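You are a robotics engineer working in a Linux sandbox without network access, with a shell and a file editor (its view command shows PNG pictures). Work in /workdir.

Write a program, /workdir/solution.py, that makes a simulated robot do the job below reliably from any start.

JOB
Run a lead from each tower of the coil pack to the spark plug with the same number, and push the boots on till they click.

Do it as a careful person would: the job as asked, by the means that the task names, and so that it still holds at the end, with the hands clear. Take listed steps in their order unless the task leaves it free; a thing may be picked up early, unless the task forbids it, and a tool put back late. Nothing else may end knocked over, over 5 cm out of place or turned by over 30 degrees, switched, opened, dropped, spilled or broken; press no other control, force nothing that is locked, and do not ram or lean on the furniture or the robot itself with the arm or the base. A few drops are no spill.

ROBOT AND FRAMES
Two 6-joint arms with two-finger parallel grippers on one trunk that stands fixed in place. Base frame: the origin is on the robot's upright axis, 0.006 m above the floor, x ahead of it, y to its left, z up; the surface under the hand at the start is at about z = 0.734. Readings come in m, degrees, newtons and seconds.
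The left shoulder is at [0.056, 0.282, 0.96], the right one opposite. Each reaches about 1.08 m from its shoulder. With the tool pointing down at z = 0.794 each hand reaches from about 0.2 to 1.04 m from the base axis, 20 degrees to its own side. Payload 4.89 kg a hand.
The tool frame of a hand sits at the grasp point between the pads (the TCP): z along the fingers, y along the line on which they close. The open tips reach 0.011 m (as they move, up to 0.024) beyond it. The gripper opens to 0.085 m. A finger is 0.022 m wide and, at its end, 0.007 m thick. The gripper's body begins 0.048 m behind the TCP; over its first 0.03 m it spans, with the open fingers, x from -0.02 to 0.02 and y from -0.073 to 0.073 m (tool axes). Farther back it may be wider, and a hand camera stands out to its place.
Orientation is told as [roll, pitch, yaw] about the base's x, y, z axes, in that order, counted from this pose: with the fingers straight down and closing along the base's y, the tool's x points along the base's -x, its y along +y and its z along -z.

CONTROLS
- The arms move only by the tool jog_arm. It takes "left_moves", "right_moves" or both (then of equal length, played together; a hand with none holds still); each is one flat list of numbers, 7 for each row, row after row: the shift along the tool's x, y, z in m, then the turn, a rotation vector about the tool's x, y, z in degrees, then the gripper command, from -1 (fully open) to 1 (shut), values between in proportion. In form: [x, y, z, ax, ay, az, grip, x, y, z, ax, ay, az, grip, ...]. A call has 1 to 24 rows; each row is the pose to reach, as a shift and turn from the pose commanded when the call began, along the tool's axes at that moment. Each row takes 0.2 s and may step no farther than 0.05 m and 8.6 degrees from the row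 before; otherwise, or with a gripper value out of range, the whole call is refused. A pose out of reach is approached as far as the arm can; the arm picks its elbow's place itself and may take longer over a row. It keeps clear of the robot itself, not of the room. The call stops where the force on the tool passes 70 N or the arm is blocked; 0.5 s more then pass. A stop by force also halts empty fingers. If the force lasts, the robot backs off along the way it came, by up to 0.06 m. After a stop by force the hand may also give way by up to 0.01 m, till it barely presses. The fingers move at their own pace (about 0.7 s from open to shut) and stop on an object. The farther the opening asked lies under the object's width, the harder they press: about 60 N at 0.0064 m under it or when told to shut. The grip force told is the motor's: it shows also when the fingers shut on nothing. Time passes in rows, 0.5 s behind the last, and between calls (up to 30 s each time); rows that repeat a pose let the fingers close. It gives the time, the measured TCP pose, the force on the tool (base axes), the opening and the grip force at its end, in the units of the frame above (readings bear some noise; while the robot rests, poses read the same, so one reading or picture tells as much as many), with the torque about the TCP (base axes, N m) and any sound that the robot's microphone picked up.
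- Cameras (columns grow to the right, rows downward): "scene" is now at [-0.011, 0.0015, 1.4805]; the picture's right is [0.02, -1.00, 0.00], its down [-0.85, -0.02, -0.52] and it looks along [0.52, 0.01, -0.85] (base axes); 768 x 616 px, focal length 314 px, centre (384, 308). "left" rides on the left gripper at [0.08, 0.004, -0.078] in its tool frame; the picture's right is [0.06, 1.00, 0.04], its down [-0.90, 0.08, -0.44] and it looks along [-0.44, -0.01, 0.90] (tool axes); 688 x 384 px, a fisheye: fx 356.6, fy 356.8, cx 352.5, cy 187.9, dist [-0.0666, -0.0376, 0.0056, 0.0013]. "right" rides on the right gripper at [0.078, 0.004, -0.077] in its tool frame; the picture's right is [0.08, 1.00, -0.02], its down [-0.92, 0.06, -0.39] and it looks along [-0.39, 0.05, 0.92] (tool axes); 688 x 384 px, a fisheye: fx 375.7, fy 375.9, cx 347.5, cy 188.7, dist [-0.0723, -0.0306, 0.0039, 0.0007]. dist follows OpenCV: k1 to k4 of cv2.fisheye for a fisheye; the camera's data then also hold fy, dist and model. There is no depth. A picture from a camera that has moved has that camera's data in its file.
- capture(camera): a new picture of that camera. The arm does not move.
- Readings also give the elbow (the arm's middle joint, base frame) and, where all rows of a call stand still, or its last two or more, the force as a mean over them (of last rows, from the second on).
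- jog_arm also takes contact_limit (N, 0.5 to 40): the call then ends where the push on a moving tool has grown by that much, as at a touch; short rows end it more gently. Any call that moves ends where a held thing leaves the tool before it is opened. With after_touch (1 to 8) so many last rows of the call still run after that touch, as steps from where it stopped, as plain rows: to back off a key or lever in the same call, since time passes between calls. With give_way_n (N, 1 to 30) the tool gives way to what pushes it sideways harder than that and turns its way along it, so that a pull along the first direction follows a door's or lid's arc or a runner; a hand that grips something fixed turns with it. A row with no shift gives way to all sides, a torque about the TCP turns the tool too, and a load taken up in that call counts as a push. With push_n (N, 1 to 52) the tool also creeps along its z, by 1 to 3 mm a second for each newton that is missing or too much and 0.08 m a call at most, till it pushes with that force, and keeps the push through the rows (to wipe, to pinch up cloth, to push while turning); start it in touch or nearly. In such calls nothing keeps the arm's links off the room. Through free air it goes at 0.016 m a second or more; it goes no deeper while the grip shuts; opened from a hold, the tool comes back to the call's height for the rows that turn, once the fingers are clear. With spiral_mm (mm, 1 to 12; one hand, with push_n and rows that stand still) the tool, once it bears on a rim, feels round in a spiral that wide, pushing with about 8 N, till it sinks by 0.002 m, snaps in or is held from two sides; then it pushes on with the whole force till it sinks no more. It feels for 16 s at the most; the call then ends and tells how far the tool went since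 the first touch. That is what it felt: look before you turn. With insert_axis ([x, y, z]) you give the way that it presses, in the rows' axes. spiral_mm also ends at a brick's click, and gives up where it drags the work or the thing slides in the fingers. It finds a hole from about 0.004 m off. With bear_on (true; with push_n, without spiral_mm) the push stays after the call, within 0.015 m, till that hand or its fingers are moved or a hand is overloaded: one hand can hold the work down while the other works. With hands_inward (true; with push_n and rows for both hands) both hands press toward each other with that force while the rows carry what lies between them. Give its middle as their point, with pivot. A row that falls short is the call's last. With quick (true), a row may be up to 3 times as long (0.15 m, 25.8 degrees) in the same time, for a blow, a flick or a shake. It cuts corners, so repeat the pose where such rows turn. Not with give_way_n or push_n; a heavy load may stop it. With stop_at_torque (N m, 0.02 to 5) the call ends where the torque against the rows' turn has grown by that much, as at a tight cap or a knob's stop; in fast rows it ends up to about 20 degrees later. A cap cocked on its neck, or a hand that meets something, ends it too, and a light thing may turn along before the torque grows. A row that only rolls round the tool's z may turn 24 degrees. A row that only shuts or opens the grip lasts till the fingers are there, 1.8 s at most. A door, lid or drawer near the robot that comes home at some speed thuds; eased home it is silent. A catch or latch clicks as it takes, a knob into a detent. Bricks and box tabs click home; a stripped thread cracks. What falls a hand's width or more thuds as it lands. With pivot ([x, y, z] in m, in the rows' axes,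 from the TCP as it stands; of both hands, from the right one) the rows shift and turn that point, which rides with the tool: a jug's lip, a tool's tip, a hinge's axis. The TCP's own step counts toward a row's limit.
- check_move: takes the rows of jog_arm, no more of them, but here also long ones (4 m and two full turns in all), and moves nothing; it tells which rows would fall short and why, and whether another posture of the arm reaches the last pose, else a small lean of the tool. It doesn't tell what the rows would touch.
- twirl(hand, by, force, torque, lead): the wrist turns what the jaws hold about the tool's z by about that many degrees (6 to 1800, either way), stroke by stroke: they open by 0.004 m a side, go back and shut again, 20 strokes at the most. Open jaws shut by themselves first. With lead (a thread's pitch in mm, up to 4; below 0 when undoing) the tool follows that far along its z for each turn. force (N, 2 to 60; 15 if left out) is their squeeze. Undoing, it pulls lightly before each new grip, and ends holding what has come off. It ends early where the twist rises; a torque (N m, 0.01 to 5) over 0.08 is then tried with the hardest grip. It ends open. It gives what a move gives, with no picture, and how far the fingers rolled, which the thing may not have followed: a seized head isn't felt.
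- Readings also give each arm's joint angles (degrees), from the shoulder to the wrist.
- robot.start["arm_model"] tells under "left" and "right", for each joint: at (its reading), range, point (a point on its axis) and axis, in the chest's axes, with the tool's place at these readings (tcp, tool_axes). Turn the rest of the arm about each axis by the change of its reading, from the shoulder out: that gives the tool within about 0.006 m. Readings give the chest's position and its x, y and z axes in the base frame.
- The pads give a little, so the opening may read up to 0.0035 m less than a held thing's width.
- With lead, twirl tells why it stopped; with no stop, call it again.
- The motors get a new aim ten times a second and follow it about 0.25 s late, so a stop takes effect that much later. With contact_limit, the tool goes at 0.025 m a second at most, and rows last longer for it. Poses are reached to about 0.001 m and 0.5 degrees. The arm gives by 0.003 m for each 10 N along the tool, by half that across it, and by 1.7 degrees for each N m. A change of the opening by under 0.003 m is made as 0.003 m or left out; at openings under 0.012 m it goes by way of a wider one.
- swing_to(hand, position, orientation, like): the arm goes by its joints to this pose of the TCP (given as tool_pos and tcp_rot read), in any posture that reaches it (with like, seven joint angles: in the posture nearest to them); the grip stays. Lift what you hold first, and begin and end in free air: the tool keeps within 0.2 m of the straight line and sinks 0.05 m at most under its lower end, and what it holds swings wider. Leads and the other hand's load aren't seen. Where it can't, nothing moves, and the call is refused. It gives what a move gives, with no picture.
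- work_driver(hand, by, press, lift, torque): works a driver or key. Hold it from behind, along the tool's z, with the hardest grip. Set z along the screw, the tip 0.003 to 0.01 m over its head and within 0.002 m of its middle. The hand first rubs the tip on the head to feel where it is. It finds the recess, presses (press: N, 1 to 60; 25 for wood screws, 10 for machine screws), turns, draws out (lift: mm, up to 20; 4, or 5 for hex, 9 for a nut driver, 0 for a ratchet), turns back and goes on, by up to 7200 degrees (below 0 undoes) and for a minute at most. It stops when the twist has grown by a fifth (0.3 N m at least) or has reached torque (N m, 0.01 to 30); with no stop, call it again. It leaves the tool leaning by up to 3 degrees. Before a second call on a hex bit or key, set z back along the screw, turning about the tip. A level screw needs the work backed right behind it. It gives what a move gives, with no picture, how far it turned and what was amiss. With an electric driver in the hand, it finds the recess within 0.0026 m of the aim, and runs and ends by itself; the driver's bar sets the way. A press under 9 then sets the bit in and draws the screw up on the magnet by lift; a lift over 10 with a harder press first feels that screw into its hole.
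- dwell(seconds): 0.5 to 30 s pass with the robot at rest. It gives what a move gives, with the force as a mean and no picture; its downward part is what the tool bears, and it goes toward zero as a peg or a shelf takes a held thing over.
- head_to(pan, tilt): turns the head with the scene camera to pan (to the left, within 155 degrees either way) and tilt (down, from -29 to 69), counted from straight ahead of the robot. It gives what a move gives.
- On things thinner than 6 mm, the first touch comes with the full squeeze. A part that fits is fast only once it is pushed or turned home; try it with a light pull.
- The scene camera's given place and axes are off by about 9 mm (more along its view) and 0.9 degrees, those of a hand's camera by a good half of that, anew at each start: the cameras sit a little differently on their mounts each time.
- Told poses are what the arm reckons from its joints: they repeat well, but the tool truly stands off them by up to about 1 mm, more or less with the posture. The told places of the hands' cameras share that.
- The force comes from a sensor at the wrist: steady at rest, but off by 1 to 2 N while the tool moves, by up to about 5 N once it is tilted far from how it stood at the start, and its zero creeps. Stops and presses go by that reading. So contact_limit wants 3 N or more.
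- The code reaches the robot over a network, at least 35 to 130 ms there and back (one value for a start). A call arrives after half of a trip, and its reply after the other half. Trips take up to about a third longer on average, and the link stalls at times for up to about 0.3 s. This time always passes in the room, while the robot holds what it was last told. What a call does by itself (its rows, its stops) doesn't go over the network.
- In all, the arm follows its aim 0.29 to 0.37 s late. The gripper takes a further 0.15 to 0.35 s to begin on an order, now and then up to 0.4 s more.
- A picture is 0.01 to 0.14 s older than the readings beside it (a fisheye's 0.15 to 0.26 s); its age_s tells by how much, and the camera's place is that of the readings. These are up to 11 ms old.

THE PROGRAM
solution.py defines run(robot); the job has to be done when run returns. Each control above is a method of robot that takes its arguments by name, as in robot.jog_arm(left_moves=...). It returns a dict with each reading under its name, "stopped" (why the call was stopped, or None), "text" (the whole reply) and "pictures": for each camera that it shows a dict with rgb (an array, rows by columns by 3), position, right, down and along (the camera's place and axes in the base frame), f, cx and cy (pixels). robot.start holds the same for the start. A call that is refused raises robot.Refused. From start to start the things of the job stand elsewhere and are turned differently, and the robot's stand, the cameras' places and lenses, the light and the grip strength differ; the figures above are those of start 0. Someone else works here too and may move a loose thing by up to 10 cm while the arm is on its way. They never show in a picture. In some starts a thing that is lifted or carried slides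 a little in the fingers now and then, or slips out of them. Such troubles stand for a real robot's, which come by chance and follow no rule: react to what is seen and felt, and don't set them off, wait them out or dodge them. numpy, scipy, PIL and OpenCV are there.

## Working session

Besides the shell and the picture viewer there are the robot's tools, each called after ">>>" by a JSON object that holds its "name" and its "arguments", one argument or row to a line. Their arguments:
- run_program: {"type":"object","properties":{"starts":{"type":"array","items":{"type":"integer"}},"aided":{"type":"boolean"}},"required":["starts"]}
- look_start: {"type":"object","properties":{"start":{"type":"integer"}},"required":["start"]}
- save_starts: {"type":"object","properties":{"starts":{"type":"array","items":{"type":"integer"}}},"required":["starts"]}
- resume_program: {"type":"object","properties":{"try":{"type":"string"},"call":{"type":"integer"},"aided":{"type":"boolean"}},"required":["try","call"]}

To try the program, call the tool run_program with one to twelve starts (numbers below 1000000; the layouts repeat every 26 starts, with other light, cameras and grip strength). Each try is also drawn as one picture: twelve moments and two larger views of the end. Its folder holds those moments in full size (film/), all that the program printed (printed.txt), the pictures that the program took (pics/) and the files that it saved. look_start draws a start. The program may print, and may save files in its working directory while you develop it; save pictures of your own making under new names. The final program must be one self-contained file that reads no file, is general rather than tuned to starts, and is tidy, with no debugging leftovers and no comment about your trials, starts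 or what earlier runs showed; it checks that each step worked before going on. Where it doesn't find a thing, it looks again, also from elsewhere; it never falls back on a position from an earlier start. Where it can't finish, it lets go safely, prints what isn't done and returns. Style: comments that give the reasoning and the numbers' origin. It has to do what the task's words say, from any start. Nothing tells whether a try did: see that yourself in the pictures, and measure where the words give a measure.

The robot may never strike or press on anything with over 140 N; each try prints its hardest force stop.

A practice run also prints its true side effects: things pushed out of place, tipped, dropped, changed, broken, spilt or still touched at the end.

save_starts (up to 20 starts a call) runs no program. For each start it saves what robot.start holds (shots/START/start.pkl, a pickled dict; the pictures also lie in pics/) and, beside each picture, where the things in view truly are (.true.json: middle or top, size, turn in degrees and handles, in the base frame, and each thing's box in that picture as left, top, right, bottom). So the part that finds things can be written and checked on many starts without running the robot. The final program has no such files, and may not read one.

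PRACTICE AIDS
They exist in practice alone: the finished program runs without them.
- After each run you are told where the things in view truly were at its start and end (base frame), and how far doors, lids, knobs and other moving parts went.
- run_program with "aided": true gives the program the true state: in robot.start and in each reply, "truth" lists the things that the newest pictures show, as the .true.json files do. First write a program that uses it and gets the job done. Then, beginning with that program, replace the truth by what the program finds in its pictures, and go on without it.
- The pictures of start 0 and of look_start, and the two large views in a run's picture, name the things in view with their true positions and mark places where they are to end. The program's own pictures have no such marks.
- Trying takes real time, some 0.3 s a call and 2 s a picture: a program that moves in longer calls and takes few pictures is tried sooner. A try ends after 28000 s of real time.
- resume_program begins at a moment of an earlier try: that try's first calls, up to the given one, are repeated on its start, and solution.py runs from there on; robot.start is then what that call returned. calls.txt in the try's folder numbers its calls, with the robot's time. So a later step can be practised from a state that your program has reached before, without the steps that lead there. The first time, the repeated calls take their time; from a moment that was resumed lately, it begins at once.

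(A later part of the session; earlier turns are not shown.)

>>> {"name": "run_program", "arguments": {
  "starts": [1,2,7,11],
  "aided": true
}}

```text
start 1: the program ran to its end; ended at 769 s after 610 calls; force stops 0; side effects: none; picture: runs/014_start1/film.png
truly, at the start (base frame, m): plug lead middle [0.346, 0.031, 0.753]; lead boot middle [0.433, 0.277, 0.757], turned 99.0 degrees; lead boot middle [0.339, -0.227, 0.757], turned -169.0 degrees; plug lead middle [0.396, -0.096, 0.753]; lead boot middle [0.487, 0.151, 0.757], turned 144.0 degrees; lead boot middle [0.347, -0.355, 0.757], turned 174.0 degrees; plug lead middle [0.58, -0.007, 0.753]; lead boot middle [0.572, 0.256, 0.757], turned -171.0 degrees; lead boot middle [0.557, -0.27, 0.757], turned 171.0 degrees; plug lead middle [0.515, -0.172, 0.753]; lead boot middle [0.541, 0.011, 0.757], turned -12.0 degrees; lead boot middle [0.513, -0.356, 0.757], turned -175.0 degrees; lead chart middle [0.77, -0.395, 0.89], turned -112.0 degrees
truly, at the end (base frame, m): plug lead middle [0.459, -0.111, 0.792]; lead boot middle [0.6, 0.037, 0.808], turned 37.0 degrees; lead boot middle [0.537, -0.296, 0.808], turned 162.0 degrees; plug lead middle [0.498, 0.026, 0.792]; lead boot middle [0.629, 0.194, 0.808], turned 79.0 degrees; lead boot middle [0.557, -0.178, 0.808], turned -107.0 degrees; plug lead middle [0.465, 0.022, 0.753]; lead boot middle [0.545, 0.265, 0.757], turned -32.0 degrees; lead boot middle [0.511, -0.214, 0.757], turned 65.0 degrees; plug lead middle [0.478, -0.117, 0.793]; lead boot middle [0.585, -0.041, 0.808], turned -95.0 degrees; lead boot middle [0.549, -0.217, 0.808], turned 126.0 degrees; lead chart middle [0.77, -0.395, 0.89], turned -112.0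 degrees
86, -0.304,  0.009]), -41)] 
  . ready [] {'place': [(0, 'right')], 'crowd': []}
  . shift right [-0.1434 -0.2548  0.0049] -41 0 False (array([-0.2234, -0.3148,  0.0325]), -71, True)
  . REPLY 735.3 stopped in row 12 (right hand): the force on the tool changed by as much as was asked; the commanded pose now lies on the row's line, as far along as the tool got ["stopped in row 12 (right hand): the force on the tool changed by as much as was asked; the commanded pose now lies on the row's line, as far along as "] [('right', array([-0.1413, -0.255 ,  0.0375]), array([ 1.4, -1.1,  3.3]), 0.0196)]
  . MOVE FAILED 735.3 [('right', array([-0.1434, -0.2548,  0.0304]), array([ 0.002, -0.001,  0.007,  0.2  ,  0.2  ,  0.264]))]
  . on post [ 0.0003 -0.2999  0.0597] [(-0.0732, 0.0), (-0.0812, 0.0), (-0.0739, 0.52)]
  . on post [0.     0.1202 0.0593] [(-0.0735, 0.0), (-0.0815, 0.0), (-0.0794, 0.36)]
  . on post [ 0.0002 -0.3802  0.0597] [(-0.0733, 0.0), (-0.0813, 0.0), (-0.0833, 0.42)]
  . on post [-0.     -0.0401  0.0593] [(-0.0735, 0.0), (-0.0815, 0.0), (-0.0773, 0.49)]
  . on post [ 0.0003 -0.2597  0.0597] [(-0.0732, 0.0), (-0.0812, 0.0), (-0.078, 0.55)]
  . on post [-0.     -0.1202  0.0593] [(-0.0735, 0.0), (-0.0815, 0.0), (-0.0776, 0.5)]
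  . fast boot not seen ('left', 1)
  . fast boot not seen ('right', 3)
  . fast boot not seen ('left', 3)
=== survey 15 robot 752 real 1107
  . F 0.473  [(array([-0.046,  0.12 ,  0.059]), 0), (array([-0.054, -0.259,  0.06 ]), -1)] 
  . F 0.474  [(array([-0.046, -0.04 ,  0.059]), 0), (array([-0.046, -0.38 ,  0.06 ]), 0)] 
  . F 0.289  [(array([-0.053, -0.121,  0.06 ]), 1), (array([-0.05, -0.3 ,  0.06]), -1)] 
  . L 0.483 (0.483, 0.0, 1.6) [(array([-0.142,  0.174,  0.009]), 69), (array([-0.086, -0.304,  0.009]), -40)] 
  . ready [] {'place': [(0, 'right')], 'crowd': []}
  . shift right [-0.1592 -0.2426  0.0035] -40 0 False (array([-0.2292, -0.3026,  0.0339]), -70, True)
  . REPLY 763.6 stopped in row 12 (right hand): the force on the tool changed by as much as was asked; the commanded pose now lies on the row's line, as far along as the tool got ["stopped in row 12 (right hand): the force on the tool changed by as much as was asked; the commanded pose now lies on the row's line, as far along as "] [('right', array([-0.1576, -0.2433,  0.035 ]), array([ 2.1, -1.6,  4. ]), 0.0201)]
  . MOVE FAILED 763.6 [('right', array([-0.1592, -0.2426,  0.0304]), array([ 0.002, -0.001,  0.005,  0.   ,  0.1  ,  0.42 ]))]
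not finished: too many tries

start 2: the program ran to its end; ended at 804 s after 616 calls; force stops 0; side effects: none; picture: runs/014_start2/film.png
truly, at the start (base frame, m): plug lead middle [0.423, 0.045, 0.737]; lead boot middle [0.405, 0.306, 0.741], turned -167.0 degrees; lead boot middle [0.383, -0.215, 0.741], turned -16.0 degrees; plug lead middle [0.464, -0.102, 0.739]; lead boot middle [0.391, 0.151, 0.743], turned -80.0 degrees; lead boot middle [0.501, -0.364, 0.741], turned -173.0 degrees; plug lead middle [0.566, -0.18, 0.737]; lead boot middle [0.542, 0.084, 0.741], turned -176.0 degrees; lead boot middle [0.605, -0.442, 0.741], turned -165.0 degrees; plug lead middle [0.593, -0.072, 0.737]; lead boot middle [0.617, 0.111, 0.741], turned -13.0 degrees; lead boot middle [0.605, -0.25, 0.741], turned 8.0 degrees
truly, at the end (base frame, m): plug lead middle [0.537, -0.11, 0.779]; lead boot middle [0.632, 0.079, 0.792], turned -72.0 degrees; lead boot middle [0.629, -0.3, 0.792], turned 150.0 degrees; plug lead middle [0.523, -0.171, 0.766]; lead boot middle [0.632, -0.001, 0.792], turned 13.0 degrees; lead boot middle [0.628, -0.341, 0.792], turned -171.0 degrees; plug lead middle [0.533, -0.034, 0.775]; lead boot middle [0.633, 0.159, 0.792], turned -80.0 degrees; lead boot middle [0.629, -0.22, 0.792], turned 90.0 degrees; plug lead middle [0.378, -0.066, 0.722]; lead boot middle [0.267, -0.032, 0.588], turned -116.0 degrees; lead boot middle [0.532, -0.113, 0.757], turned 71.0 degrees
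0599] [(-0.0735, 0.0), (-0.0815, 0.0), (-0.0801, 0.36)]
  . on post [ 0.0017 -0.2598  0.0592] [(-0.0718, 0.0), (-0.0798, 0.0), (-0.0752, 0.53)]
  . on post [0.     0.12   0.0599] [(-0.0735, 0.0), (-0.0815, 0.0), (-0.077, 0.37)]
  . on post [ 0.0014 -0.38    0.0592] [(-0.0721, 0.0), (-0.0801, 0.0), (-0.0814, 0.45)]
  . on post [ 0.     -0.04    0.0599] [(-0.0735, 0.0), (-0.0815, 0.0), (-0.0743, 0.52)]
  . on post [ 0.0015 -0.34    0.0592] [(-0.072, 0.0), (-0.08, 0.0), (-0.0807, 0.41)]
  . fast boot not seen ('left', 2)
  . fast boot not seen ('left', 1)
  . fast boot not seen ('right', 3)
  . fast boot not seen ('right', 2)
=== survey 13 robot 759 real 1186
  . F 0.468  [(array([-0.046,  0.12 ,  0.06 ]), 0), (array([-0.051, -0.259,  0.06 ]), -1)] 
  . F 0.474  [(array([-0.046,  0.04 ,  0.06 ]), 0), (array([-0.045, -0.34 ,  0.059]), 0)] 
  . F 0.463  [(array([-0.049, -0.041,  0.06 ]), 0), (array([-0.045, -0.38 ,  0.059]), 0)] 
  . L 0.321 (0.321, 0.0, 0.8) [(array([-0.317,  0.105,  0.009]), 125), (array([-0.13 , -0.211,  0.013]), -73)] 
  . ready [] {'place': [], 'crowd': [(0, 'right')]}
  . shift left [-0.2017 -0.09    0.0151] 130 0 False (array([-0.2417, -0.09  ,  0.0304]), 100, False)
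  . widths [0.0056] [array([-0.4966, -0.3055,  0.4   ])]
  . REPLY 791.5 None ['heard: thud'] [('left', array([-0.1397,  0.0902,  0.2205]), array([-0.3, -0.1, -0.5]), 0.0848), ('right', array([-0.1406, -0.4299,  0.2205]), array([-0.6, -0.4,  0.1]), 0.0853)]
  . on post [0.     0.04   0.0599] [(-0.0735, 0.0), (-0.0815, 0.0), (-0.0765, 0.41)]
  . on post [ 0.0017 -0.2598  0.0592] [(-0.0718, 0.0), (-0.0798, 0.0), (-0.0761, 0.51)]
  . on post [0.     0.12   0.0599] [(-0.0735, 0.0), (-0.0815, 0.0), (-0.0748, 0.43)]
  . on post [ 0.0014 -0.38    0.0592] [(-0.0721, 0.0), (-0.0801, 0.0), (-0.0837, 0.43)]
  . on post [ 0.     -0.04    0.0599] [(-0.0735, 0.0), (-0.0815, 0.0), (-0.0737, 0.53)]
  . on post [ 0.0015 -0.34    0.0592] [(-0.072, 0.0), (-0.08, 0.0), (-0.0825, 0.43)]
  . fast boot not seen ('left', 2)
  . fast boot not seen ('left', 1)
  . fast boot not seen ('right', 3)
  . fast boot not seen ('right', 2)
=== survey 14 robot 803 real 1258
  . F 0.468  [(array([-0.046,  0.12 ,  0.06 ]), 0), (array([-0.052, -0.259,  0.06 ]), -1)] 
  . F 0.475  [(array([-0.046,  0.04 ,  0.06 ]), 0), (array([-0.045, -0.34 ,  0.059]), 0)] 
  . F 0.465  [(array([-0.049, -0.041,  0.06 ]), 0), (array([-0.045, -0.38 ,  0.059]), 0)] 
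  . ready [] {'place': [], 'crowd': []}
not finished: nothing to do

start 7: the program ran to its end; ended at 601 s after 503 calls; force stops 0; side effects: none; picture: runs/014_start7/film.png
truly, at the start (base frame, m): plug lead middle [0.512, 0.041, 0.754]; lead boot middle [0.468, 0.305, 0.758], turned 12.0 degrees; lead boot middle [0.549, -0.223, 0.758], turned 6.0 degrees; plug lead middle [0.487, -0.061, 0.754]; lead boot middle [0.401, 0.184, 0.758], turned -148.0 degrees; lead boot middle [0.486, -0.323, 0.758], turned -11.0 degrees; plug lead middle [0.556, -0.009, 0.757]; lead boot middle [0.454, 0.238, 0.759], turned 14.0 degrees; lead boot middle [0.67, -0.25, 0.758], turned -147.0 degrees; plug lead middle [0.635, -0.109, 0.754]; lead boot middle [0.583, 0.066, 0.758], turned -154.0 degrees; lead boot middle [0.625, -0.292, 0.758], turned -11.0 degrees
truly, at the end (base frame, m): plug lead middle [0.569, -0.144, 0.799]; lead boot middle [0.644, 0.055, 0.809], turned 98.0 degrees; lead boot middle [0.71, -0.277, 0.809], turned 120.0 degrees; plug lead middle [0.553, 0.007, 0.795]; lead boot middle [0.612, 0.212, 0.809], turned -42.0 degrees; lead boot middle [0.687, -0.159, 0.809], turned 156.0 degrees; plug lead middle [0.568, -0.072, 0.802]; lead boot middle [0.628, 0.134, 0.808], turned 102.0 degrees; lead boot middle [0.703, -0.238, 0.809], turned 101.0 degrees; plug lead middle [0.587, -0.131, 0.794]; lead boot middle [0.659, -0.023, 0.809], turned -20.0 degrees; lead boot middle [0.695, -0.199, 0.809], turned 142.0 degrees
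 ]
  . start right -0.6 [ 0.1175  0.5884 -0.2   ] [-0.3  0.3]
  . start right 4.0 [-0.4316  0.902  -0.1   ] [-0.5  0.1]
  . start right 7.9 [-1.216   0.5489  0.4   ] [-0.6  0.7]
  . start right 10.5 [-3.2946 -0.6675  0.    ] [-0.2  0.4]
  . start right 14.8 [-4.6284  0.3128  0.2   ] [-0.4  0.9]
  . seat left 16.2 [-6.923   0.5672  1.3   ]
  . seat left 17.5 [-8.7661 -1.512   1.5   ]
  . seat left 18.6 [-13.2378  -0.4147   2.1   ]
  . seat left 19.8 [-18.9648   1.5452   1.2   ]
  . seat left 21.3 [-19.4155  -0.2003   1.1   ]
  . seat left 23.4 [-19.9843   0.5252   1.2   ]
  . REPLY 574.5 None ['heard: snap'] [('left', array([-0.049 ,  0.0395,  0.077 ]), array([-19.4,   0.6,   1.2]), 0.0183)]
  . seat left 26.1 [-19.6118   0.8587   1.1   ]
  . tug left 26.3 [ 6.4919 -2.2147 -3.9   ]
plug 2: clicked on and stood a pull of 6 N
  . seat right 17.0 [-5.6677 -0.2954  2.1   ]
  . seat right 18.4 [-8.5309 -0.8451  0.8   ]
  . seat right 20.1 [-12.0612   0.37     1.7   ]
  . seat right 22.1 [-12.5314  -1.9835   2.    ]
  . seat right 24.9 [-13.0026   0.2521  -0.4   ]
  . REPLY 581.5 None ['heard: snap'] [('right', array([-0.05  , -0.3404,  0.0776]), array([-15.1,   1.5,   1.1]), 0.0183)]
  . seat right 26.4 [-14.7483   1.7226   0.6   ]
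  . tug right 26.5 [ 4.707  -0.9403 -3.5   ]
tower 2: clicked on and stood a pull of 5 N
  . on post [0.     0.04   0.0598] [(-0.0735, 0.0), (-0.0815, 0.0), (-0.0787, 0.54)]
  . on post [ 0.0006 -0.3396  0.06  ] [(-0.0729, 0.0), (-0.0809, 0.0), (-0.0777, 0.53)]
  . on post [0.     0.1199 0.0598] [(-0.0735, 0.0), (-0.0815, 0.0), (-0.0761, 0.76)]
  . on post [ 0.0007 -0.2595  0.06  ] [(-0.0728, 0.0), (-0.0808, 0.0), (-0.077, 0.65)]
  . on post [-0.     -0.1199  0.0598] [(-0.0735, 0.0), (-0.0815, 0.0), (-0.0771, 0.78)]
  . on post [ 0.0007 -0.2995  0.06  ] [(-0.0728, 0.0), (-0.0808, 0.0), (-0.0768, 0.55)]
  . on post [-0.     -0.04    0.0598] [(-0.0735, 0.0), (-0.0815, 0.0), (-0.0765, 0.73)]
  . on post [ 0.0006 -0.3797  0.06  ] [(-0.0729, 0.0), (-0.0809, 0.0), (-0.0778, 0.67)]
=== survey 9 robot 600 real 994
  . F 0.478  [(array([-0.05 ,  0.119,  0.061]), 1), (array([-0.052, -0.26 ,  0.061]), -2)] 
  . F 0.476  [(array([-0.053,  0.039,  0.06 ]), 0), (array([-0.052, -0.34 ,  0.061]), -1)] 
  . F 0.479  [(array([-0.051, -0.041,  0.061]), 1), (array([-0.052, -0.38 ,  0.061]), -1)] 
  . F 0.304  [(array([-0.052, -0.12 ,  0.06 ]), 0), (array([-0.051, -0.3  ,  0.061]), -1)] 
  . ready [] {'place': [], 'crowd': []}
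not finished: nothing to do

start 11: the program ran to its end; ended at 682 s after 551 calls; force stops 0; side effects: none; picture: runs/014_start11/film.png
truly, at the start (base frame, m): plug lead middle [0.45, -0.073, 0.741]; lead boot middle [0.396, 0.174, 0.746], turned 24.0 degrees; lead boot middle [0.448, -0.335, 0.745], turned 178.0 degrees; plug lead middle [0.493, -0.165, 0.741]; lead boot middle [0.524, 0.096, 0.745], turned -14.0 degrees; lead boot middle [0.525, -0.427, 0.745], turned 178.0 degrees; plug lead middle [0.621, 0.073, 0.741]; lead boot middle [0.561, 0.333, 0.745], turned -168.0 degrees; lead boot middle [0.679, -0.186, 0.745], turned 15.0 degrees; plug lead middle [0.586, 0.067, 0.744]; lead boot middle [0.642, 0.244, 0.745], turned -25.0 degrees; lead boot middle [0.553, -0.115, 0.745], turned 177.0 degrees; lead chart middle [1.0, -0.315, 0.871], turned -81.0 degrees
truly, at the end (base frame, m): plug lead middle [0.582, -0.089, 0.787]; lead boot middle [0.652, 0.117, 0.796], turned -75.0 degrees; lead boot middle [0.706, -0.258, 0.796], turned -88.0 degrees; plug lead middle [0.579, -0.147, 0.775]; lead boot middle [0.663, 0.038, 0.796], turned -53.0 degrees; lead boot middle [0.712, -0.298, 0.796], turned -122.0 degrees; plug lead middle [0.568, -0.005, 0.79]; lead boot middle [0.64, 0.197, 0.796], turned 101.0 degrees; lead boot middle [0.694, -0.179, 0.796], turned 122.0 degrees; plug lead middle [0.596, -0.142, 0.786]; lead boot middle [0.674, -0.041, 0.796], turned 100.0 degrees; lead boot middle [0.7, -0.219, 0.796], turned 97.0 degrees
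.806  -1.3  ]
  . seat left 22.3 [-49.4972   0.162   -1.1   ]
  . seat left 23.5 [-52.4367   0.7939  -0.1   ]
  . seat left 27.3 [-49.4492   1.8731  -1.2   ]
  . seat left 30.6 [-46.6132  -0.1585  -1.6   ]
  . REPLY 649.9 None ['heard: snap'] [('left', array([-0.0396,  0.1196,  0.0764]), array([-48.8,  -0.4,  -1.6]), 0.018)]
  . seat left 32.5 [-48.4256  -0.8031  -0.9   ]
  . tug left 32.8 [  5.4717  -4.7414 -13.9   ]
plug 1: clicked on and stood a pull of 5 N
  . seat right 12.8 [-5.2419  1.4738  2.    ]
  . seat right 14.4 [-7.5392 -0.4137  1.2   ]
  . seat right 16.3 [-7.8048  0.5347  1.2   ]
  . seat right 19.4 [-7.9905 -0.0446  0.    ]
  . seat right 20.7 [-13.097   -0.4097   1.2   ]
  . seat right 21.6 [-18.696    0.0046   2.4   ]
  . seat right 21.7 [-22.9652   0.5277   1.6   ]
  . seat right 22.9 [-27.934   -0.9692   2.2   ]
  . seat right 26.1 [-23.2401  -1.3523  -0.5   ]
  . REPLY 661.1 None ['heard: snap'] [('right', array([-0.0464, -0.2604,  0.0777]), array([-23.3,   2.1,  -1.1]), 0.018)]
  . seat right 28.6 [-22.7361   1.4038  -0.6   ]
  . tug right 29.1 [ 5.8374  3.2902 -5.4   ]
tower 1: clicked on and stood a pull of 6 N
  . on post [ 0.0002 -0.3001  0.061 ] [(-0.0733, 0.0), (-0.0813, 0.0), (-0.0746, 0.54)]
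  . on post [ 0.0003 -0.2602  0.061 ] [(-0.0732, 0.0), (-0.0812, 0.0), (-0.0823, 0.48)]
  . on post [ 0.     -0.04    0.0598] [(-0.0735, 0.0), (-0.0815, 0.0), (-0.0745, 0.54)]
  . on post [ 0.0001 -0.38    0.061 ] [(-0.0734, 0.0), (-0.0814, 0.0), (-0.0825, 0.44)]
  . on post [0.     0.04   0.0598] [(-0.0735, 0.0), (-0.0815, 0.0), (-0.0853, 0.32)]
  . on post [ 0.0002 -0.3401  0.061 ] [(-0.0733, 0.0), (-0.0813, 0.0), (-0.0827, 0.41)]
  . on post [0.     0.1201 0.0598] [(-0.0735, 0.0), (-0.0815, 0.0), (-0.0778, 0.41)]
  . on post [ 0.     -0.1201  0.0598] [(-0.0735, 0.0), (-0.0815, 0.0), (-0.0842, 0.46)]
  . fast boot not seen ('right', 1)
  . fast boot not seen ('right', 3)
  . fast boot not seen ('left', 2)
  . fast boot not seen ('right', 2)
  . fast boot not seen ('left', 1)
  . fast boot not seen ('left', 4)
=== survey 10 robot 682 real 1011
  . F 0.481  [(array([-0.046,  0.12 ,  0.06 ]), 0), (array([-0.046, -0.26 ,  0.061]), 0)] 
  . F 0.477  [(array([-0.046,  0.04 ,  0.06 ]), 0), (array([-0.046, -0.34 ,  0.061]), 0)] 
  . F 0.474  [(array([-0.049, -0.04 ,  0.06 ]), 0), (array([-0.046, -0.38 ,  0.061]), 0)] 
  . F 0.314  [(array([-0.046, -0.12 ,  0.06 ]), 0), (array([-0.049, -0.3  ,  0.06 ]), -2)] 
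done: all four leads are clicked on
```

View /workdir/runs/014_start11/film.png

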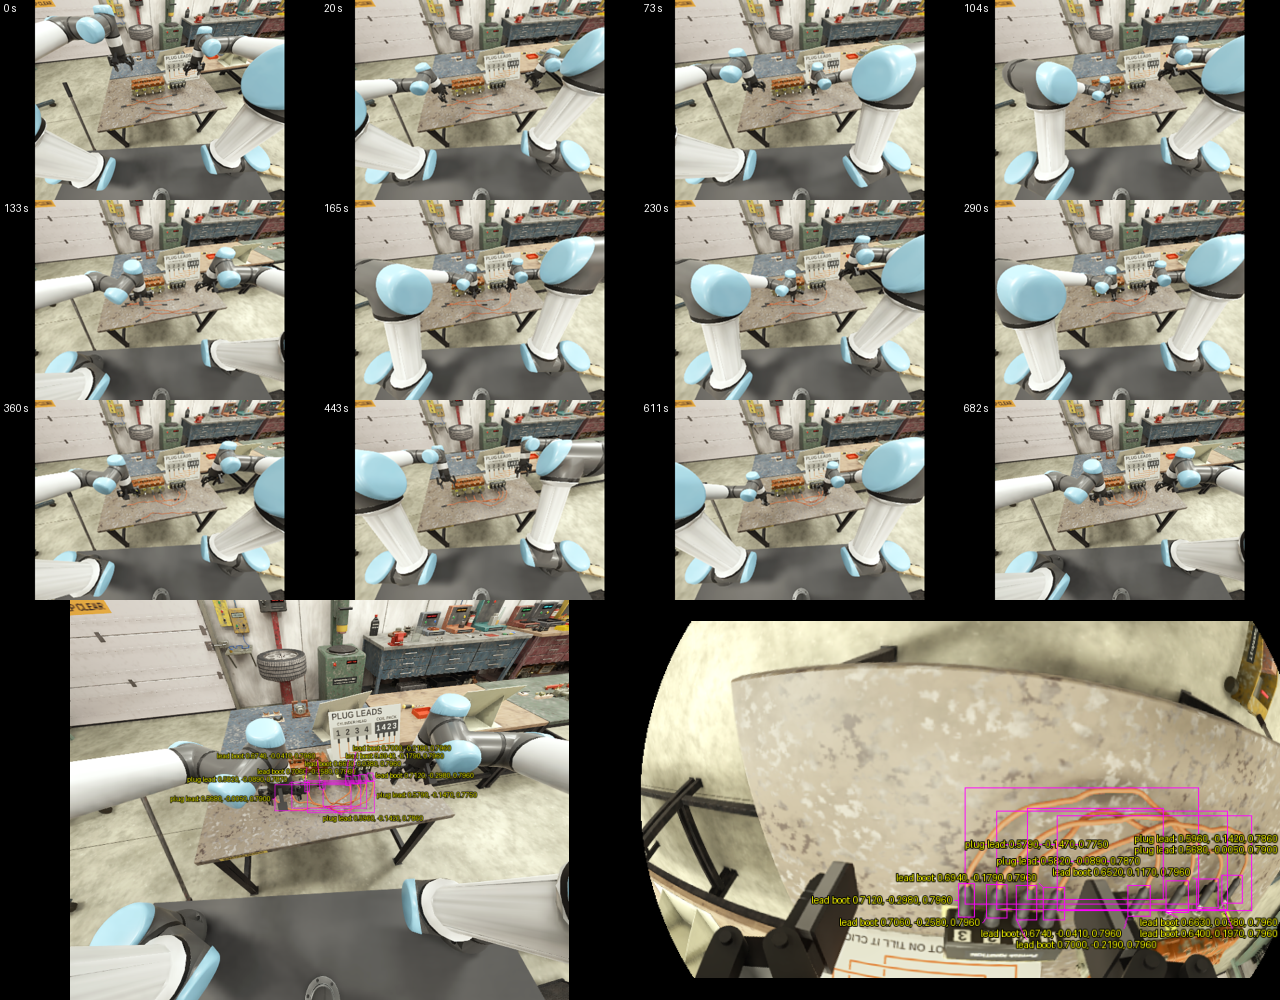

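```bash
cd /workdir; ls runs/014_start11 | head -50; grep -v "on post\|fast boot" runs/014_start11/printed.txt | cut -c1-220
```

```text
calls.txt
film
film.png
hand.pkl
map00.png
map01.png
map02.png
map03.png
map04.png
map05.png
map06.png
map07.png
map08.png
map09.png
map10.png
pics
printed.txt
solution.py
survey00.pkl
survey01.pkl
survey02.pkl
survey03.pkl
survey04.pkl
survey05.pkl
survey06.pkl
survey07.pkl
survey08.pkl
survey09.pkl
survey10.pkl
plugs from left to right: [1, 2, 3, 4]
towers from left to right: [1, 4, 2, 3]
=== survey 0 robot 37 real 68
  . L 0.325 (0.325, 0.0, 1.3) [(array([-0.037,  0.167,  0.009]), 59), (array([-0.177, -0.177,  0.009]), -103)] 
  . L 0.486 (0.486, 0.0, 2.1) [(array([-0.291,  0.133,  0.009]), 108), (array([-0.313, -0.379,  0.009]), -100)] 
  . L 0.485 (0.485, 0.0, 1.1) [(array([-0.176,  0.037,  0.009]), 65), (array([-0.25 , -0.481,  0.009]), -85)] 
  . L 0.484 (0.484, 0.0, 1.0) [(array([-0.105,  0.266,  0.01 ]), 95), (array([-0.062, -0.264,  0.01 ]), -85)] 
  . ready [(4.75, 1, 1), (2.97, 1, 2), (2.59, 1, 3), (3.58, 2, 1), (2.5, 2, 2), (2.42, 2, 3)] {'place': [(0, 'left'), (3, 'right')], 'crowd': []}
  . shift right [-0.066  -0.2175  0.0079] -89 5 False (array([-0.1276, -0.2175,  0.0309]), -89, False)
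  . widths [0.0055] [array([ 0.0266, -0.5092, -0.9   ])]
=== survey 1 robot 90 real 126
  . L 0.326 (0.326, 0.0, 1.4) [(array([-0.037,  0.167,  0.009]), 59), (array([-0.177, -0.176,  0.009]), -103)] 
  . L 0.484 (0.484, 0.0, 1.9) [(array([-0.291,  0.133,  0.008]), 107), (array([-0.313, -0.379,  0.009]), -100)] 
  . L 0.487 (0.487, 0.0, 1.2) [(array([-0.104,  0.263,  0.009]), 98), (array([-0.128, -0.266,  0.009]), -95)] 
  . L 0.486 (0.486, 0.0, 1.2) [(array([-0.176,  0.037,  0.009]), 65), (array([-0.25 , -0.481,  0.009]), -85)] 
  . ready [(4.75, 1, 1), (3.66, 1, 2), (2.59, 1, 3), (4.23, 2, 1), (3.44, 2, 2), (3.07, 2, 3), (3.58, 3, 1), (3.2, 3, 2), (2.42, 3, 3)] {'place': [(0, 'left')], 'crowd': []}
  . shift left [-0.1213  0.0167  0.0037] 78 0 False (array([-0.1313,  0.0667,  0.0337]), 88, False)
  . widths [0.0059] [array([0.0434, 0.2968, 0.7   ])]
=== survey 2 robot 133 real 178
  . L 0.485 (0.485, 0.0, 1.3) [(array([-0.104,  0.263,  0.009]), 98), (array([-0.129, -0.266,  0.01 ]), -95)] 
  . L 0.484 (0.484, 0.0, 2.0) [(array([-0.291,  0.133,  0.009]), 107), (array([-0.313, -0.379,  0.009]), -100)] 
  . L 0.327 (0.327, 0.0, 1.6) [(array([-0.081,  0.231,  0.01 ]), 74), (array([-0.17 , -0.131,  0.01 ]), -101)] 
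  . L 0.485 (0.485, 0.0, 1.2) [(array([-0.176,  0.037,  0.01 ]), 65), (array([-0.25 , -0.481,  0.009]), -85)] 
  . ready [(4.75, 1, 1), (3.67, 1, 2), (2.59, 1, 3), (3.58, 3, 1), (3.21, 3, 2), (2.42, 3, 3)] {'place': [], 'crowd': [(0, 'left'), (2, 'left')]}
  . hover left [-0.0002  0.0005 -0.    ] 0.99
  . hover right [ 0.0002 -0.0003 -0.    ] 0.99
  . widths [0.018, 0.018] [array([-0.0266,  0.5092,  0.4   ]), array([ 0.6782, -0.2002, -0.1   ])]
  . in hand left [-0.0005  0.0003  0.0167] [-0.9999 -0.0012  0.0127] 0.964 0.88
  .    true [-0.    -0.     0.018]
  . in hand right [-0.0008  0.0003  0.0166] [-1.     -0.0007  0.0036] 0.965 0.8
  .    true [ 0.0002 -0.0003  0.0173]
  . pull 0.5297 [-0.0845  0.1134  0.1   ]
  . pull 0.533 [-0.0555  0.3113 -0.1   ]
  . pull 0.5362 [-0.0799  1.5276  0.2   ]
  . pull 0.5386 [ 0.3374  3.69   -0.1   ]
  . in hand left [-0.0009  0.0003  0.0165] [-1.     -0.001   0.0028] 0.964 0.88
  .    true [ 0.0006 -0.      0.0172]
  . in hand right [-0.0002  0.0003  0.0149] [-1.     -0.0008  0.0093] 0.965 0.76
  .    true [ 0.0013 -0.0003  0.0175]
  . start left 0.5 [-0.1423 -0.2824 -0.1   ] [0.  0.5]
  . start left 4.0 [-0.2291 -0.8761 -0.1   ] [0.3 0.4]
  . start left 8.2 [-0.736  -0.1956  0.8   ] [-0.6  0.1]
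  . start left 11.9 [-0.9316  0.5405  0.3   ] [-0.1  0.8]
  . start right 1.1 [ 0.0989 -0.0145  0.1   ] [-1.1  0.2]
  . start right 4.3 [0.5671 0.4224 0.1   ] [-0.4  0.1]
  . start right 8.5 [-0.3379  0.4537 -0.1   ] [-0.2  0.2]
  . start right 11.6 [-3.0963  0.2506  1.    ] [-0.5  0.4]
  . seat left 13.1 [-6.1903  1.2082  1.1   ]
  . seat left 13.6 [-9.8994  0.0324  0.4   ]
  . seat left 14.8 [-15.069   2.001   1.1  ]
  . seat left 19.1 [-8.0605  0.1678 -1.4   ]
  . seat left 21.0 [-12.2574   1.1856   1.7   ]
  . seat left 21.1 [-16.908    1.8656   1.2   ]
  . seat left 21.6 [-22.6539   0.5833   2.4   ]
  . seat left 22.3 [-27.6638  -0.5034   1.1   ]
  . seat left 23.1 [-32.8768   1.1683   1.7   ]
  . seat left 23.1 [-38.1332   2.5432   2.9   ]
  . REPLY 189.0 None ['heard: snap'] [('left', array([-0.0466, -0.0402,  0.0778]), array([-28.8,   0.8,  -1.1]), 0.018)]
  . seat left 28.9 [-28.7499   0.3628  -0.8   ]
  . tug left 29.9 [ 6.8668 -6.2592 -8.6   ]
plug 3: clicked on and stood a pull of 7 N
  . seat right 12.9 [-8.3307 -0.298   1.6   ]
  . seat right 13.7 [-13.0826  -0.3107   3.2   ]
  . seat right 16.8 [-8.9632  0.9062 -0.2   ]
  . seat right 19.3 [-8.0339 -0.3414 -1.6   ]
  . seat right 20.0 [-14.2265   0.1597   1.9   ]
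  . seat right 20.7 [-20.6316   0.5908   1.6   ]
  . seat right 21.5 [-25.4146  -0.3269   2.3   ]
  . seat right 24.4 [-22.3738  -0.2662   0.6   ]
  . seat right 26.9 [-21.9514  -0.8332   0.8   ]
  . REPLY 200.3 None ['heard: snap'] [('right', array([-0.0463, -0.3801,  0.0772]), array([-25.8,  -0.5,   1.4]), 0.018)]
  . seat right 28.6 [-25.557   -0.6093   1.8   ]
  . tug right 28.6 [ 6.8587 -0.0932 -7.    ]
tower 3: clicked on and stood a pull of 7 N
=== survey 3 robot 221 real 299
  . F 0.473  [(array([-0.049, -0.04 ,  0.061]), 0), (array([-0.046, -0.38 ,  0.061]), 0)] 
  . L 0.485 (0.485, 0.0, 1.2) [(array([-0.104,  0.263,  0.009]), 98), (array([-0.128, -0.266,  0.009]), -95)] 
  . L 0.484 (0.484, 0.0, 1.9) [(array([-0.291,  0.133,  0.009]), 108), (array([-0.313, -0.379,  0.009]), -100)] 
  . L 0.279  [(array([-0.081,  0.231,  0.01 ]), 74), None] 
  . ready [(3.57, 1, 1), (3.36, 1, 2)] {'place': [(2, 'right')], 'crowd': [(0, 'left'), (2, 'left')]}
  . shift left [-0.1546 -0.0281  0.0044] 78 0 False (array([-0.1746,  0.0419,  0.033 ]), 78, False)
  . widths [0.0055] [array([-0.6203,  0.596 ,  0.7   ])]
=== survey 4 robot 264 real 360
  . F 0.473  [(array([-0.049, -0.04 ,  0.06 ]), 0), (array([-0.046, -0.38 ,  0.061]), 0)] 
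  . L 0.484 (0.484, 0.0, 1.9) [(array([-0.291,  0.133,  0.009]), 107), (array([-0.313, -0.379,  0.009]), -100)] 
  . L 0.324 (0.324, 0.0, 0.9) [(array([-0.057,  0.281,  0.01 ]), 63), (array([-0.205, -0.061,  0.01 ]), -110)] 
  . L 0.485 (0.485, 0.0, 1.0) [(array([-0.103,  0.263,  0.009]), 97), (array([-0.128, -0.266,  0.009]), -95)] 
  . ready [(3.75, 0, 1), (3.37, 0, 2), (1.21, 1, 4), (3.23, 2, 1), (3.15, 2, 2)] {'place': [], 'crowd': []}
  . hover left [0.0001 0.0004 0.    ] 0.98
  . hover right [ 0.0002 -0.0001  0.    ] 0.96
  . widths [0.018, 0.0176] [array([-0.2824,  0.1423,  0.3   ]), array([ 0.0845, -0.1134, -0.1   ])]
  . in hand left [-0.0001  0.0005  0.0168] [-0.9992 -0.0037  0.0409] 0.96 0.96
  .    true [ 0.0016 -0.0005  0.0166]
  . in hand right [-0.0005  0.0003  0.0161] [-0.9997 -0.001  -0.0256] 0.965 0.88
  .    true [-0.0001 -0.0001  0.0165]
  . pull 0.3697 [ 0.2413  0.2679 -0.2   ]
  . pull 0.373 [-0.0532  1.0184 -0.4   ]
  . pull 0.3767 [-0.0631  2.3337 -0.4   ]
  . in hand left [-0.0003  0.0005  0.017 ] [-0.9993 -0.0035  0.0374] 0.96 0.96
  .    true [0.0019 0.0006 0.0166]
  . in hand right [-0.0003  0.0003  0.0145] [-0.9976 -0.0011 -0.0686] 0.965 0.8
  .    true [0.0013 0.0007 0.0167]
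  . start left 0.3 [-0.2679  0.2413  0.    ] [-0.1 -0.2]
  . start left 4.7 [-0.0989  0.0145  0.    ] [ 0.2 -0.3]
  . start left 8.3 [ 0.0145  0.0989 -0.6   ] [ 0.5 -0.4]
  . start left 11.8 [-1.3685  1.0086  1.3   ] [ 0.1 -0.3]
  . start right 0.2 [ 0.0289  0.1979 -0.1   ] [0.4 0.8]
  . start right 3.4 [-0.3402 -0.2534  0.3   ] [ 0. -0.]
  . start right 6.1 [-3.5934 -0.3842  2.7   ] [0.4 0.7]
  . start right 11.7 [-1.6989 -0.5601  2.9   ] [0.3 1.5]
  . seat left 13.3 [-2.932  -1.3905  0.    ]
  . seat left 14.0 [-9.499   1.3888  1.9   ]
  . seat left 15.5 [-11.4687   4.5065   2.3   ]
  . seat left 18.6 [-9.12    0.5248 -0.7   ]
  . seat left 20.9 [-11.1835   0.9276   1.7   ]
  . seat left 20.8 [-16.5556   1.5108   1.9   ]
  . seat left 21.6 [-19.5599  -0.3744   2.3   ]
  . seat left 22.6 [-24.2759   1.9321   0.5   ]
  . seat left 23.0 [-30.5576   1.1324   1.6   ]
  . seat left 23.3 [-35.8985   2.6207   2.6   ]
  . seat left 23.4 [-39.9889   1.6017   1.5   ]
  . seat left 26.3 [-38.8374  -0.8911   0.2   ]
  . REPLY 326.1 None ['heard: snap'] [('left', array([-0.0457, -0.1203,  0.0772]), array([-38.1,   0.6,  -1.8]), 0.0176)]
  . seat left 29.7 [-37.7588   0.265   -1.7   ]
  . tug left 29.8 [ 0.971  -5.8015 -6.5   ]
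  . tug left 29.8 [ 3.2416 -3.4047 -4.    ]
  . tug left 29.7 [ 5.949  -1.4761 -2.    ]
plug 4: clicked on and stood a pull of 6 N
  . seat right 12.1 [-3.8734  0.4652  2.1   ]
  . seat right 13.2 [-9.5494 -1.0294  3.    ]
  . seat right 15.0 [-9.9162 -0.7736  1.9   ]
  . seat right 18.0 [-7.8094 -0.8795 -0.8   ]
  . seat right 20.1 [-10.8646  -1.0392   0.4   ]
  . seat right 20.5 [-16.2101  -0.9652   2.4   ]
  . seat right 21.3 [-21.1309  -0.7511   3.4   ]
  . seat right 21.4 [-28.9067  -0.0185   3.9   ]
  . seat right 22.6 [-32.5192  -1.9159   2.4   ]
  . seat right 22.8 [-40.4084  -1.2678   1.1   ]
  . seat right 25.3 [-38.5938   0.0839   0.1   ]
  . REPLY 341.0 None ['heard: snap'] [('right', array([-0.0447, -0.3003,  0.0773]), array([-34.9,   0.6,  -3.2]), 0.0176)]
  . seat right 28.9 [-34.7615   0.029   -2.9   ]
  . tug right 29.0 [  7.6016   2.2237 -10.    ]
tower 4: clicked on and stood a pull of 8 N
=== survey 5 robot 362 real 494
  . F 0.466  [(array([-0.05 , -0.04 ,  0.061]), 0), (array([-0.054, -0.38 ,  0.06 ]), -1)] 
  . F 0.32  [(array([-0.046, -0.12 ,  0.06 ]), 0), (array([-0.049, -0.3  ,  0.061]), 0)] 
  . L 0.483 (0.483, 0.0, 1.9) [(array([-0.291,  0.133,  0.009]), 107), (array([-0.313, -0.379,  0.009]), -100)] 
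  . L 0.486 (0.486, 0.0, 1.0) [(array([-0.104,  0.263,  0.009]), 97), (array([-0.128, -0.266,  0.009]), -95)] 
  . ready [(2.75, 0, 1), (2.38, 0, 2)] {'place': [], 'crowd': [(1, 'right')]}
  . hover left [-0.0005  0.0005  0.    ] 0.99
  . hover right [ 0.0004 -0.0004 -0.    ] 0.98
  . widths [0.018, 0.018] [array([-0.3813,  0.1568, -0.1   ]), array([ 0.835 ,  0.1811, -0.5   ])]
  . in hand left [-0.0011  0.0003  0.0165] [-0.9998 -0.0028  0.0177] 0.97 0.92
  .    true [0.0006 0.0004 0.0169]
  . in hand right [-0.0009  0.0002  0.0174] [-0.9998  0.0011  0.0175] 0.969 0.92
  .    true [ 0.0007 -0.0005  0.0179]
  . pull 0.5286 [ 0.0023  0.7071 -0.1   ]
  . pull 0.5324 [ 0.217   1.4842 -0.1   ]
  . pull 0.5363 [0.2216 2.8984 0.    ]
  . in hand left [-0.0012  0.0003  0.0165] [-1.     -0.0026 -0.001 ] 0.97 0.76
  .    true [0.0007 0.0001 0.0162]
  . in hand right [0.0001 0.0002 0.0143] [-1.      0.001  -0.0053] 0.969 0.84
  .    true [ 0.0009 -0.0002  0.0179]
  . start left -0.4 [-0.1979  0.0289  0.    ] [-0.6  0.6]
  . start left 4.6 [-0.4103 -0.0411  0.1   ] [-0.2  0.6]
  . start left 8.1 [ 0.2511 -1.0473  0.4   ] [0.1 0.3]
  . start left 12.4 [-0.3524  0.3547 -0.2   ] [-0.4  0.2]
  . start right -0.0 [ 0.3836  0.5503 -0.5   ] [-0.1  0.1]
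  . start right 3.7 [-0.0122  0.6082  0.1   ] [-0.1  0.4]
  . start right 6.9 [-3.0506  1.2545  2.5   ] [-0.   1.1]
  . start right 10.9 [-3.2821 -0.3287  4.7   ] [0. 2.]
  . start right 12.9 [-9.9573 -0.3634  3.2   ] [0.  1.9]
  . seat left 13.5 [-2.196  -1.1949  0.3   ]
  . seat left 14.3 [-6.7285  0.9837  1.4   ]
  . seat left 15.9 [-9.885   0.1314  0.3   ]
  . seat left 18.2 [-9.359  0.964 -1.3  ]
  . seat left 21.4 [-8.8666  0.1846  0.3   ]
  . seat left 21.6 [-15.0881   0.4878  -0.3   ]
  . seat left 22.5 [-19.5044  -0.6857   0.2   ]
  . seat left 23.2 [-22.3571   0.5399   1.6   ]
  . seat left 23.3 [-31.8972   2.3389   4.2   ]
  . seat left 25.1 [-31.4915   0.9658   1.6   ]
  . seat left 28.7 [-28.7621   0.971    0.1   ]
  . REPLY 421.2 None ['heard: snap'] [('left', array([-0.0457,  0.0401,  0.0768]), array([-32. ,   0.4,  -1.8]), 0.018)]
  . seat left 30.2 [-31.6796  -0.3206  -1.    ]
  . tug left 30.3 [ 4.5447 -2.7868 -6.9   ]
plug 2: clicked on and stood a pull of 5 N
  . seat right 14.9 [-10.4497   0.4161   2.9   ]
  . seat right 18.0 [-7.4234  0.3779 -0.2   ]
  . seat right 19.7 [-11.2992   0.136    0.1   ]
  . seat right 20.5 [-17.4843  -1.3853   2.6   ]
  . seat right 20.6 [-22.5596  -0.8454   3.8   ]
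  . seat right 22.2 [-24.8042   0.3923   2.3   ]
  . seat right 25.1 [-23.6723   0.5301  -0.5   ]
  . REPLY 430.6 None ['heard: snap'] [('right', array([-0.0468, -0.3405,  0.0779]), array([-22.3,  -0.3,  -1.4]), 0.018)]
  . seat right 27.6 [-22.2315   0.0162  -1.1   ]
  . tug right 28.4 [ 8.7144  0.8483 -7.4   ]
tower 2: clicked on and stood a pull of 9 N
=== survey 6 robot 451 real 635
  . F 0.481  [(array([-0.046,  0.04 ,  0.06 ]), 0), (array([-0.046, -0.34 ,  0.061]), 0)] 
  . F 0.474  [(array([-0.046, -0.04 ,  0.06 ]), 0), (array([-0.046, -0.38 ,  0.061]), 0)] 
  . F 0.31  [(array([-0.046, -0.12 ,  0.06 ]), 0), (array([-0.048, -0.3  ,  0.061]), -1)] 
  . L 0.485 (0.485, 0.0, 1.0) [(array([-0.104,  0.263,  0.009]), 97), (array([-0.128, -0.266,  0.009]), -95)] 
  . ready [] {'place': [], 'crowd': [(0, 'right')]}
  . shift right [-0.125  -0.2198  0.0084] -98 0 False (array([-0.245 , -0.2198,  0.0304]), -98, True)
  . widths [0.0055] [array([0.7239, 0.8037, 0.5   ])]
  . REPLY 474.9 stopped in row 13 (right hand): the force on the tool changed by as much as was asked; the commanded pose now lies on the row's line, as far along as the tool got ["stopped in row 13 (right hand): the for
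  . MOVE FAILED 474.9 [('right', array([-0.245 , -0.2198,  0.095 ]), array([-0.009, -0.071,  0.   ,  0.3  , -0.4  ,  0.052]))]
  . REPLY 478.7 stopped in row 16 (right hand): the force on the tool changed by as much as was asked; the commanded pose now lies on the row's line, as far along as the tool got ["stopped in row 16 (right hand): the for
  . MOVE FAILED 478.7 [('right', array([-0.1733, -0.22  ,  0.0304]), array([ 0.   , -0.002,  0.015,  0.1  ,  0.399,  0.102]))]
=== survey 7 robot 499 real 723
  . F 0.46  [(array([-0.046,  0.04 ,  0.06 ]), 0), (array([-0.046, -0.34 ,  0.061]), 0)] 
  . F 0.473  [(array([-0.049, -0.04 ,  0.06 ]), 0), (array([-0.046, -0.38 ,  0.061]), 0)] 
  . F 0.304  [(array([-0.046, -0.12 ,  0.06 ]), 0), (array([-0.049, -0.3  ,  0.06 ]), -1)] 
  . L 0.475  [(array([-0.063,  0.252,  0.01 ]), 81), None] 
  . ready [] {'place': [(0, 'right')], 'crowd': []}
  . shift left [-0.102   0.0631  0.0035] 87 -5 False (array([-0.1538,  0.0638,  0.0353]), 67, False)
  . widths [0.0064] [array([-0.519 ,  1.2886, -0.1   ])]
=== survey 8 robot 541 real 777
  . F 0.479  [(array([-0.046,  0.04 ,  0.06 ]), 0), (array([-0.046, -0.34 ,  0.061]), 0)] 
  . F 0.473  [(array([-0.049, -0.04 ,  0.06 ]), 0), (array([-0.046, -0.38 ,  0.061]), 0)] 
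  . F 0.316  [(array([-0.046, -0.12 ,  0.06 ]), 0), (array([-0.049, -0.3  ,  0.06 ]), -2)] 
  . L 0.485 (0.485, 0.0, 0.8) [(array([-0.096,  0.247,  0.009]), 71), (array([-0.21 , -0.272,  0.01 ]), -99)] 
  . ready [] {'place': [], 'crowd': [(0, 'right')]}
  . shift left [-0.178  -0.0412  0.0035] 87 0 False (array([-0.208 , -0.0412,  0.0339]), 77, False)
  . widths [0.0064] [array([-0.4369,  0.4681,  0.5   ])]
=== survey 9 robot 584 real 837
  . F 0.479  [(array([-0.046,  0.04 ,  0.06 ]), 0), (array([-0.046, -0.34 ,  0.061]), 0)] 
  . F 0.472  [(array([-0.049, -0.04 ,  0.06 ]), 0), (array([-0.046, -0.38 ,  0.061]), 0)] 
  . F 0.31  [(array([-0.053, -0.12 ,  0.06 ]), 1), (array([-0.05, -0.3 ,  0.06]), -2)] 
  . L 0.486 (0.486, 0.0, 1.1) [(array([-0.131,  0.249,  0.01 ]), 74), (array([-0.243, -0.271,  0.009]), -96)] 
  . ready [(1.3, 0, 1)] {'place': [], 'crowd': []}
  . hover left [-0.0002  0.0007  0.0001] 0.98
  . hover right [ 0.0005 -0.0005  0.    ] 0.98
  . widths [0.018, 0.018] [array([ 0.0023,  0.7071, -0.3   ]), array([ 0.2558,  0.3669, -0.6   ])]
  . in hand left [0.0001 0.0004 0.0172] [-0.9975 -0.0017 -0.0703] 0.973 1.0
  .    true [ 0.0018 -0.0006  0.0173]
  . in hand right [-0.0007  0.0004  0.0173] [-1.     -0.0014 -0.0054] 0.969 0.84
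  .    true [ 0.0001 -0.0006  0.0168]
  . pull 0.5309 [-0.169   0.2268 -0.2   ]
  . pull 0.5346 [-0.1256  0.5237 -0.3   ]
  . pull 0.5385 [-0.191   2.1502  0.    ]
  . in hand left [-0.0003  0.0004  0.016 ] [-0.9836 -0.0015 -0.1806] 0.973 0.96
  .    true [0.0022 0.     0.0165]
  . in hand right [-0.0005  0.0004  0.0155] [-1.     -0.0015 -0.0031] 0.969 0.76
  .    true [ 0.001  -0.0002  0.0174]
  . start left -0.3 [-0.4513  0.3692 -0.3   ] [ 0.3 -0.7]
  . start left 1.8 [-6.6463  0.1632  0.8   ] [ 0.5 -0.7]
  . start left 1.7 [-19.3406   1.817    5.1   ] [ 0.4 -1. ]
  . start left -0.4 [-0.3113 -0.0555 -0.9   ] [-0.3  2.8]
  . start left 3.1 [-0.4103 -0.0411  0.    ] [-0.5  1.7]
  . start left 6.9 [-1.2719  0.287   1.    ] [-0.2  2.1]
  . start left 10.2 [-4.6506  0.6799  3.4   ] [-0.1  2.9]
  . start left 14.5 [-4.7472  1.4015  0.6   ] [0.1 3.1]
  . start right 0.5 [ 0.5937 -0.0868 -0.2   ] [-0.4 -0. ]
  . start right 4.0 [ 0.6371  0.21   -0.3   ] [-0.7  0.3]
  . start right 8.1 [0.4126 0.7482 0.1   ] [-0.1 -0. ]
  . start right 12.2 [-1.7597  2.4806  1.4   ] [-0.1  0.6]
  . seat left 14.9 [-9.2068 -0.0689  1.6   ]
  . seat left 15.8 [-12.4408   1.3135   0.7   ]
  . seat left 16.6 [-18.1289   0.427    1.8   ]
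  . seat left 17.0 [-22.7529   0.5978   2.4   ]
  . seat left 17.6 [-29.0636  -0.3998   1.5   ]
  . seat left 18.3 [-34.1365   0.8472   2.5   ]
  . seat left 19.1 [-38.6372  -0.2129   1.5   ]
  . seat left 20.0 [-41.6201   0.1221   0.4   ]
  . seat left 21.1 [-46.225   1.806  -1.3  ]
  . seat left 22.3 [-49.4972   0.162   -1.1   ]
  . seat left 23.5 [-52.4367   0.7939  -0.1   ]
  . seat left 27.3 [-49.4492   1.8731  -1.2   ]
  . seat left 30.6 [-46.6132  -0.1585  -1.6   ]
  . REPLY 649.9 None ['heard: snap'] [('left', array([-0.0396,  0.1196,  0.0764]), array([-48.8,  -0.4,  -1.6]), 0.018)]
  . seat left 32.5 [-48.4256  -0.8031  -0.9   ]
  . tug left 32.8 [  5.4717  -4.7414 -13.9   ]
plug 1: clicked on and stood a pull of 5 N
  . seat right 12.8 [-5.2419  1.4738  2.    ]
  . seat right 14.4 [-7.5392 -0.4137  1.2   ]
  . seat right 16.3 [-7.8048  0.5347  1.2   ]
  . seat right 19.4 [-7.9905 -0.0446  0.    ]
  . seat right 20.7 [-13.097   -0.4097   1.2   ]
  . seat right 21.6 [-18.696    0.0046   2.4   ]
  . seat right 21.7 [-22.9652   0.5277   1.6   ]
  . seat right 22.9 [-27.934   -0.9692   2.2   ]
  . seat right 26.1 [-23.2401  -1.3523  -0.5   ]
  . REPLY 661.1 None ['heard: snap'] [('right', array([-0.0464, -0.2604,  0.0777]), array([-23.3,   2.1,  -1.1]), 0.018)]
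  . seat right 28.6 [-22.7361   1.4038  -0.6   ]
  . tug right 29.1 [ 5.8374  3.2902 -5.4   ]
tower 1: clicked on and stood a pull of 6 N
=== survey 10 robot 682 real 1011
  . F 0.481  [(array([-0.046,  0.12 ,  0.06 ]), 0), (array([-0.046, -0.26 ,  0.061]), 0)] 
  . F 0.477  [(array([-0.046,  0.04 ,  0.06 ]), 0), (array([-0.046, -0.34 ,  0.061]), 0)] 
  . F 0.474  [(array([-0.049, -0.04 ,  0.06 ]), 0), (array([-0.046, -0.38 ,  0.061]), 0)] 
  . F 0.314  [(array([-0.046, -0.12 ,  0.06 ]), 0), (array([-0.049, -0.3  ,  0.06 ]), -2)] 
done: all four leads are clicked on
```

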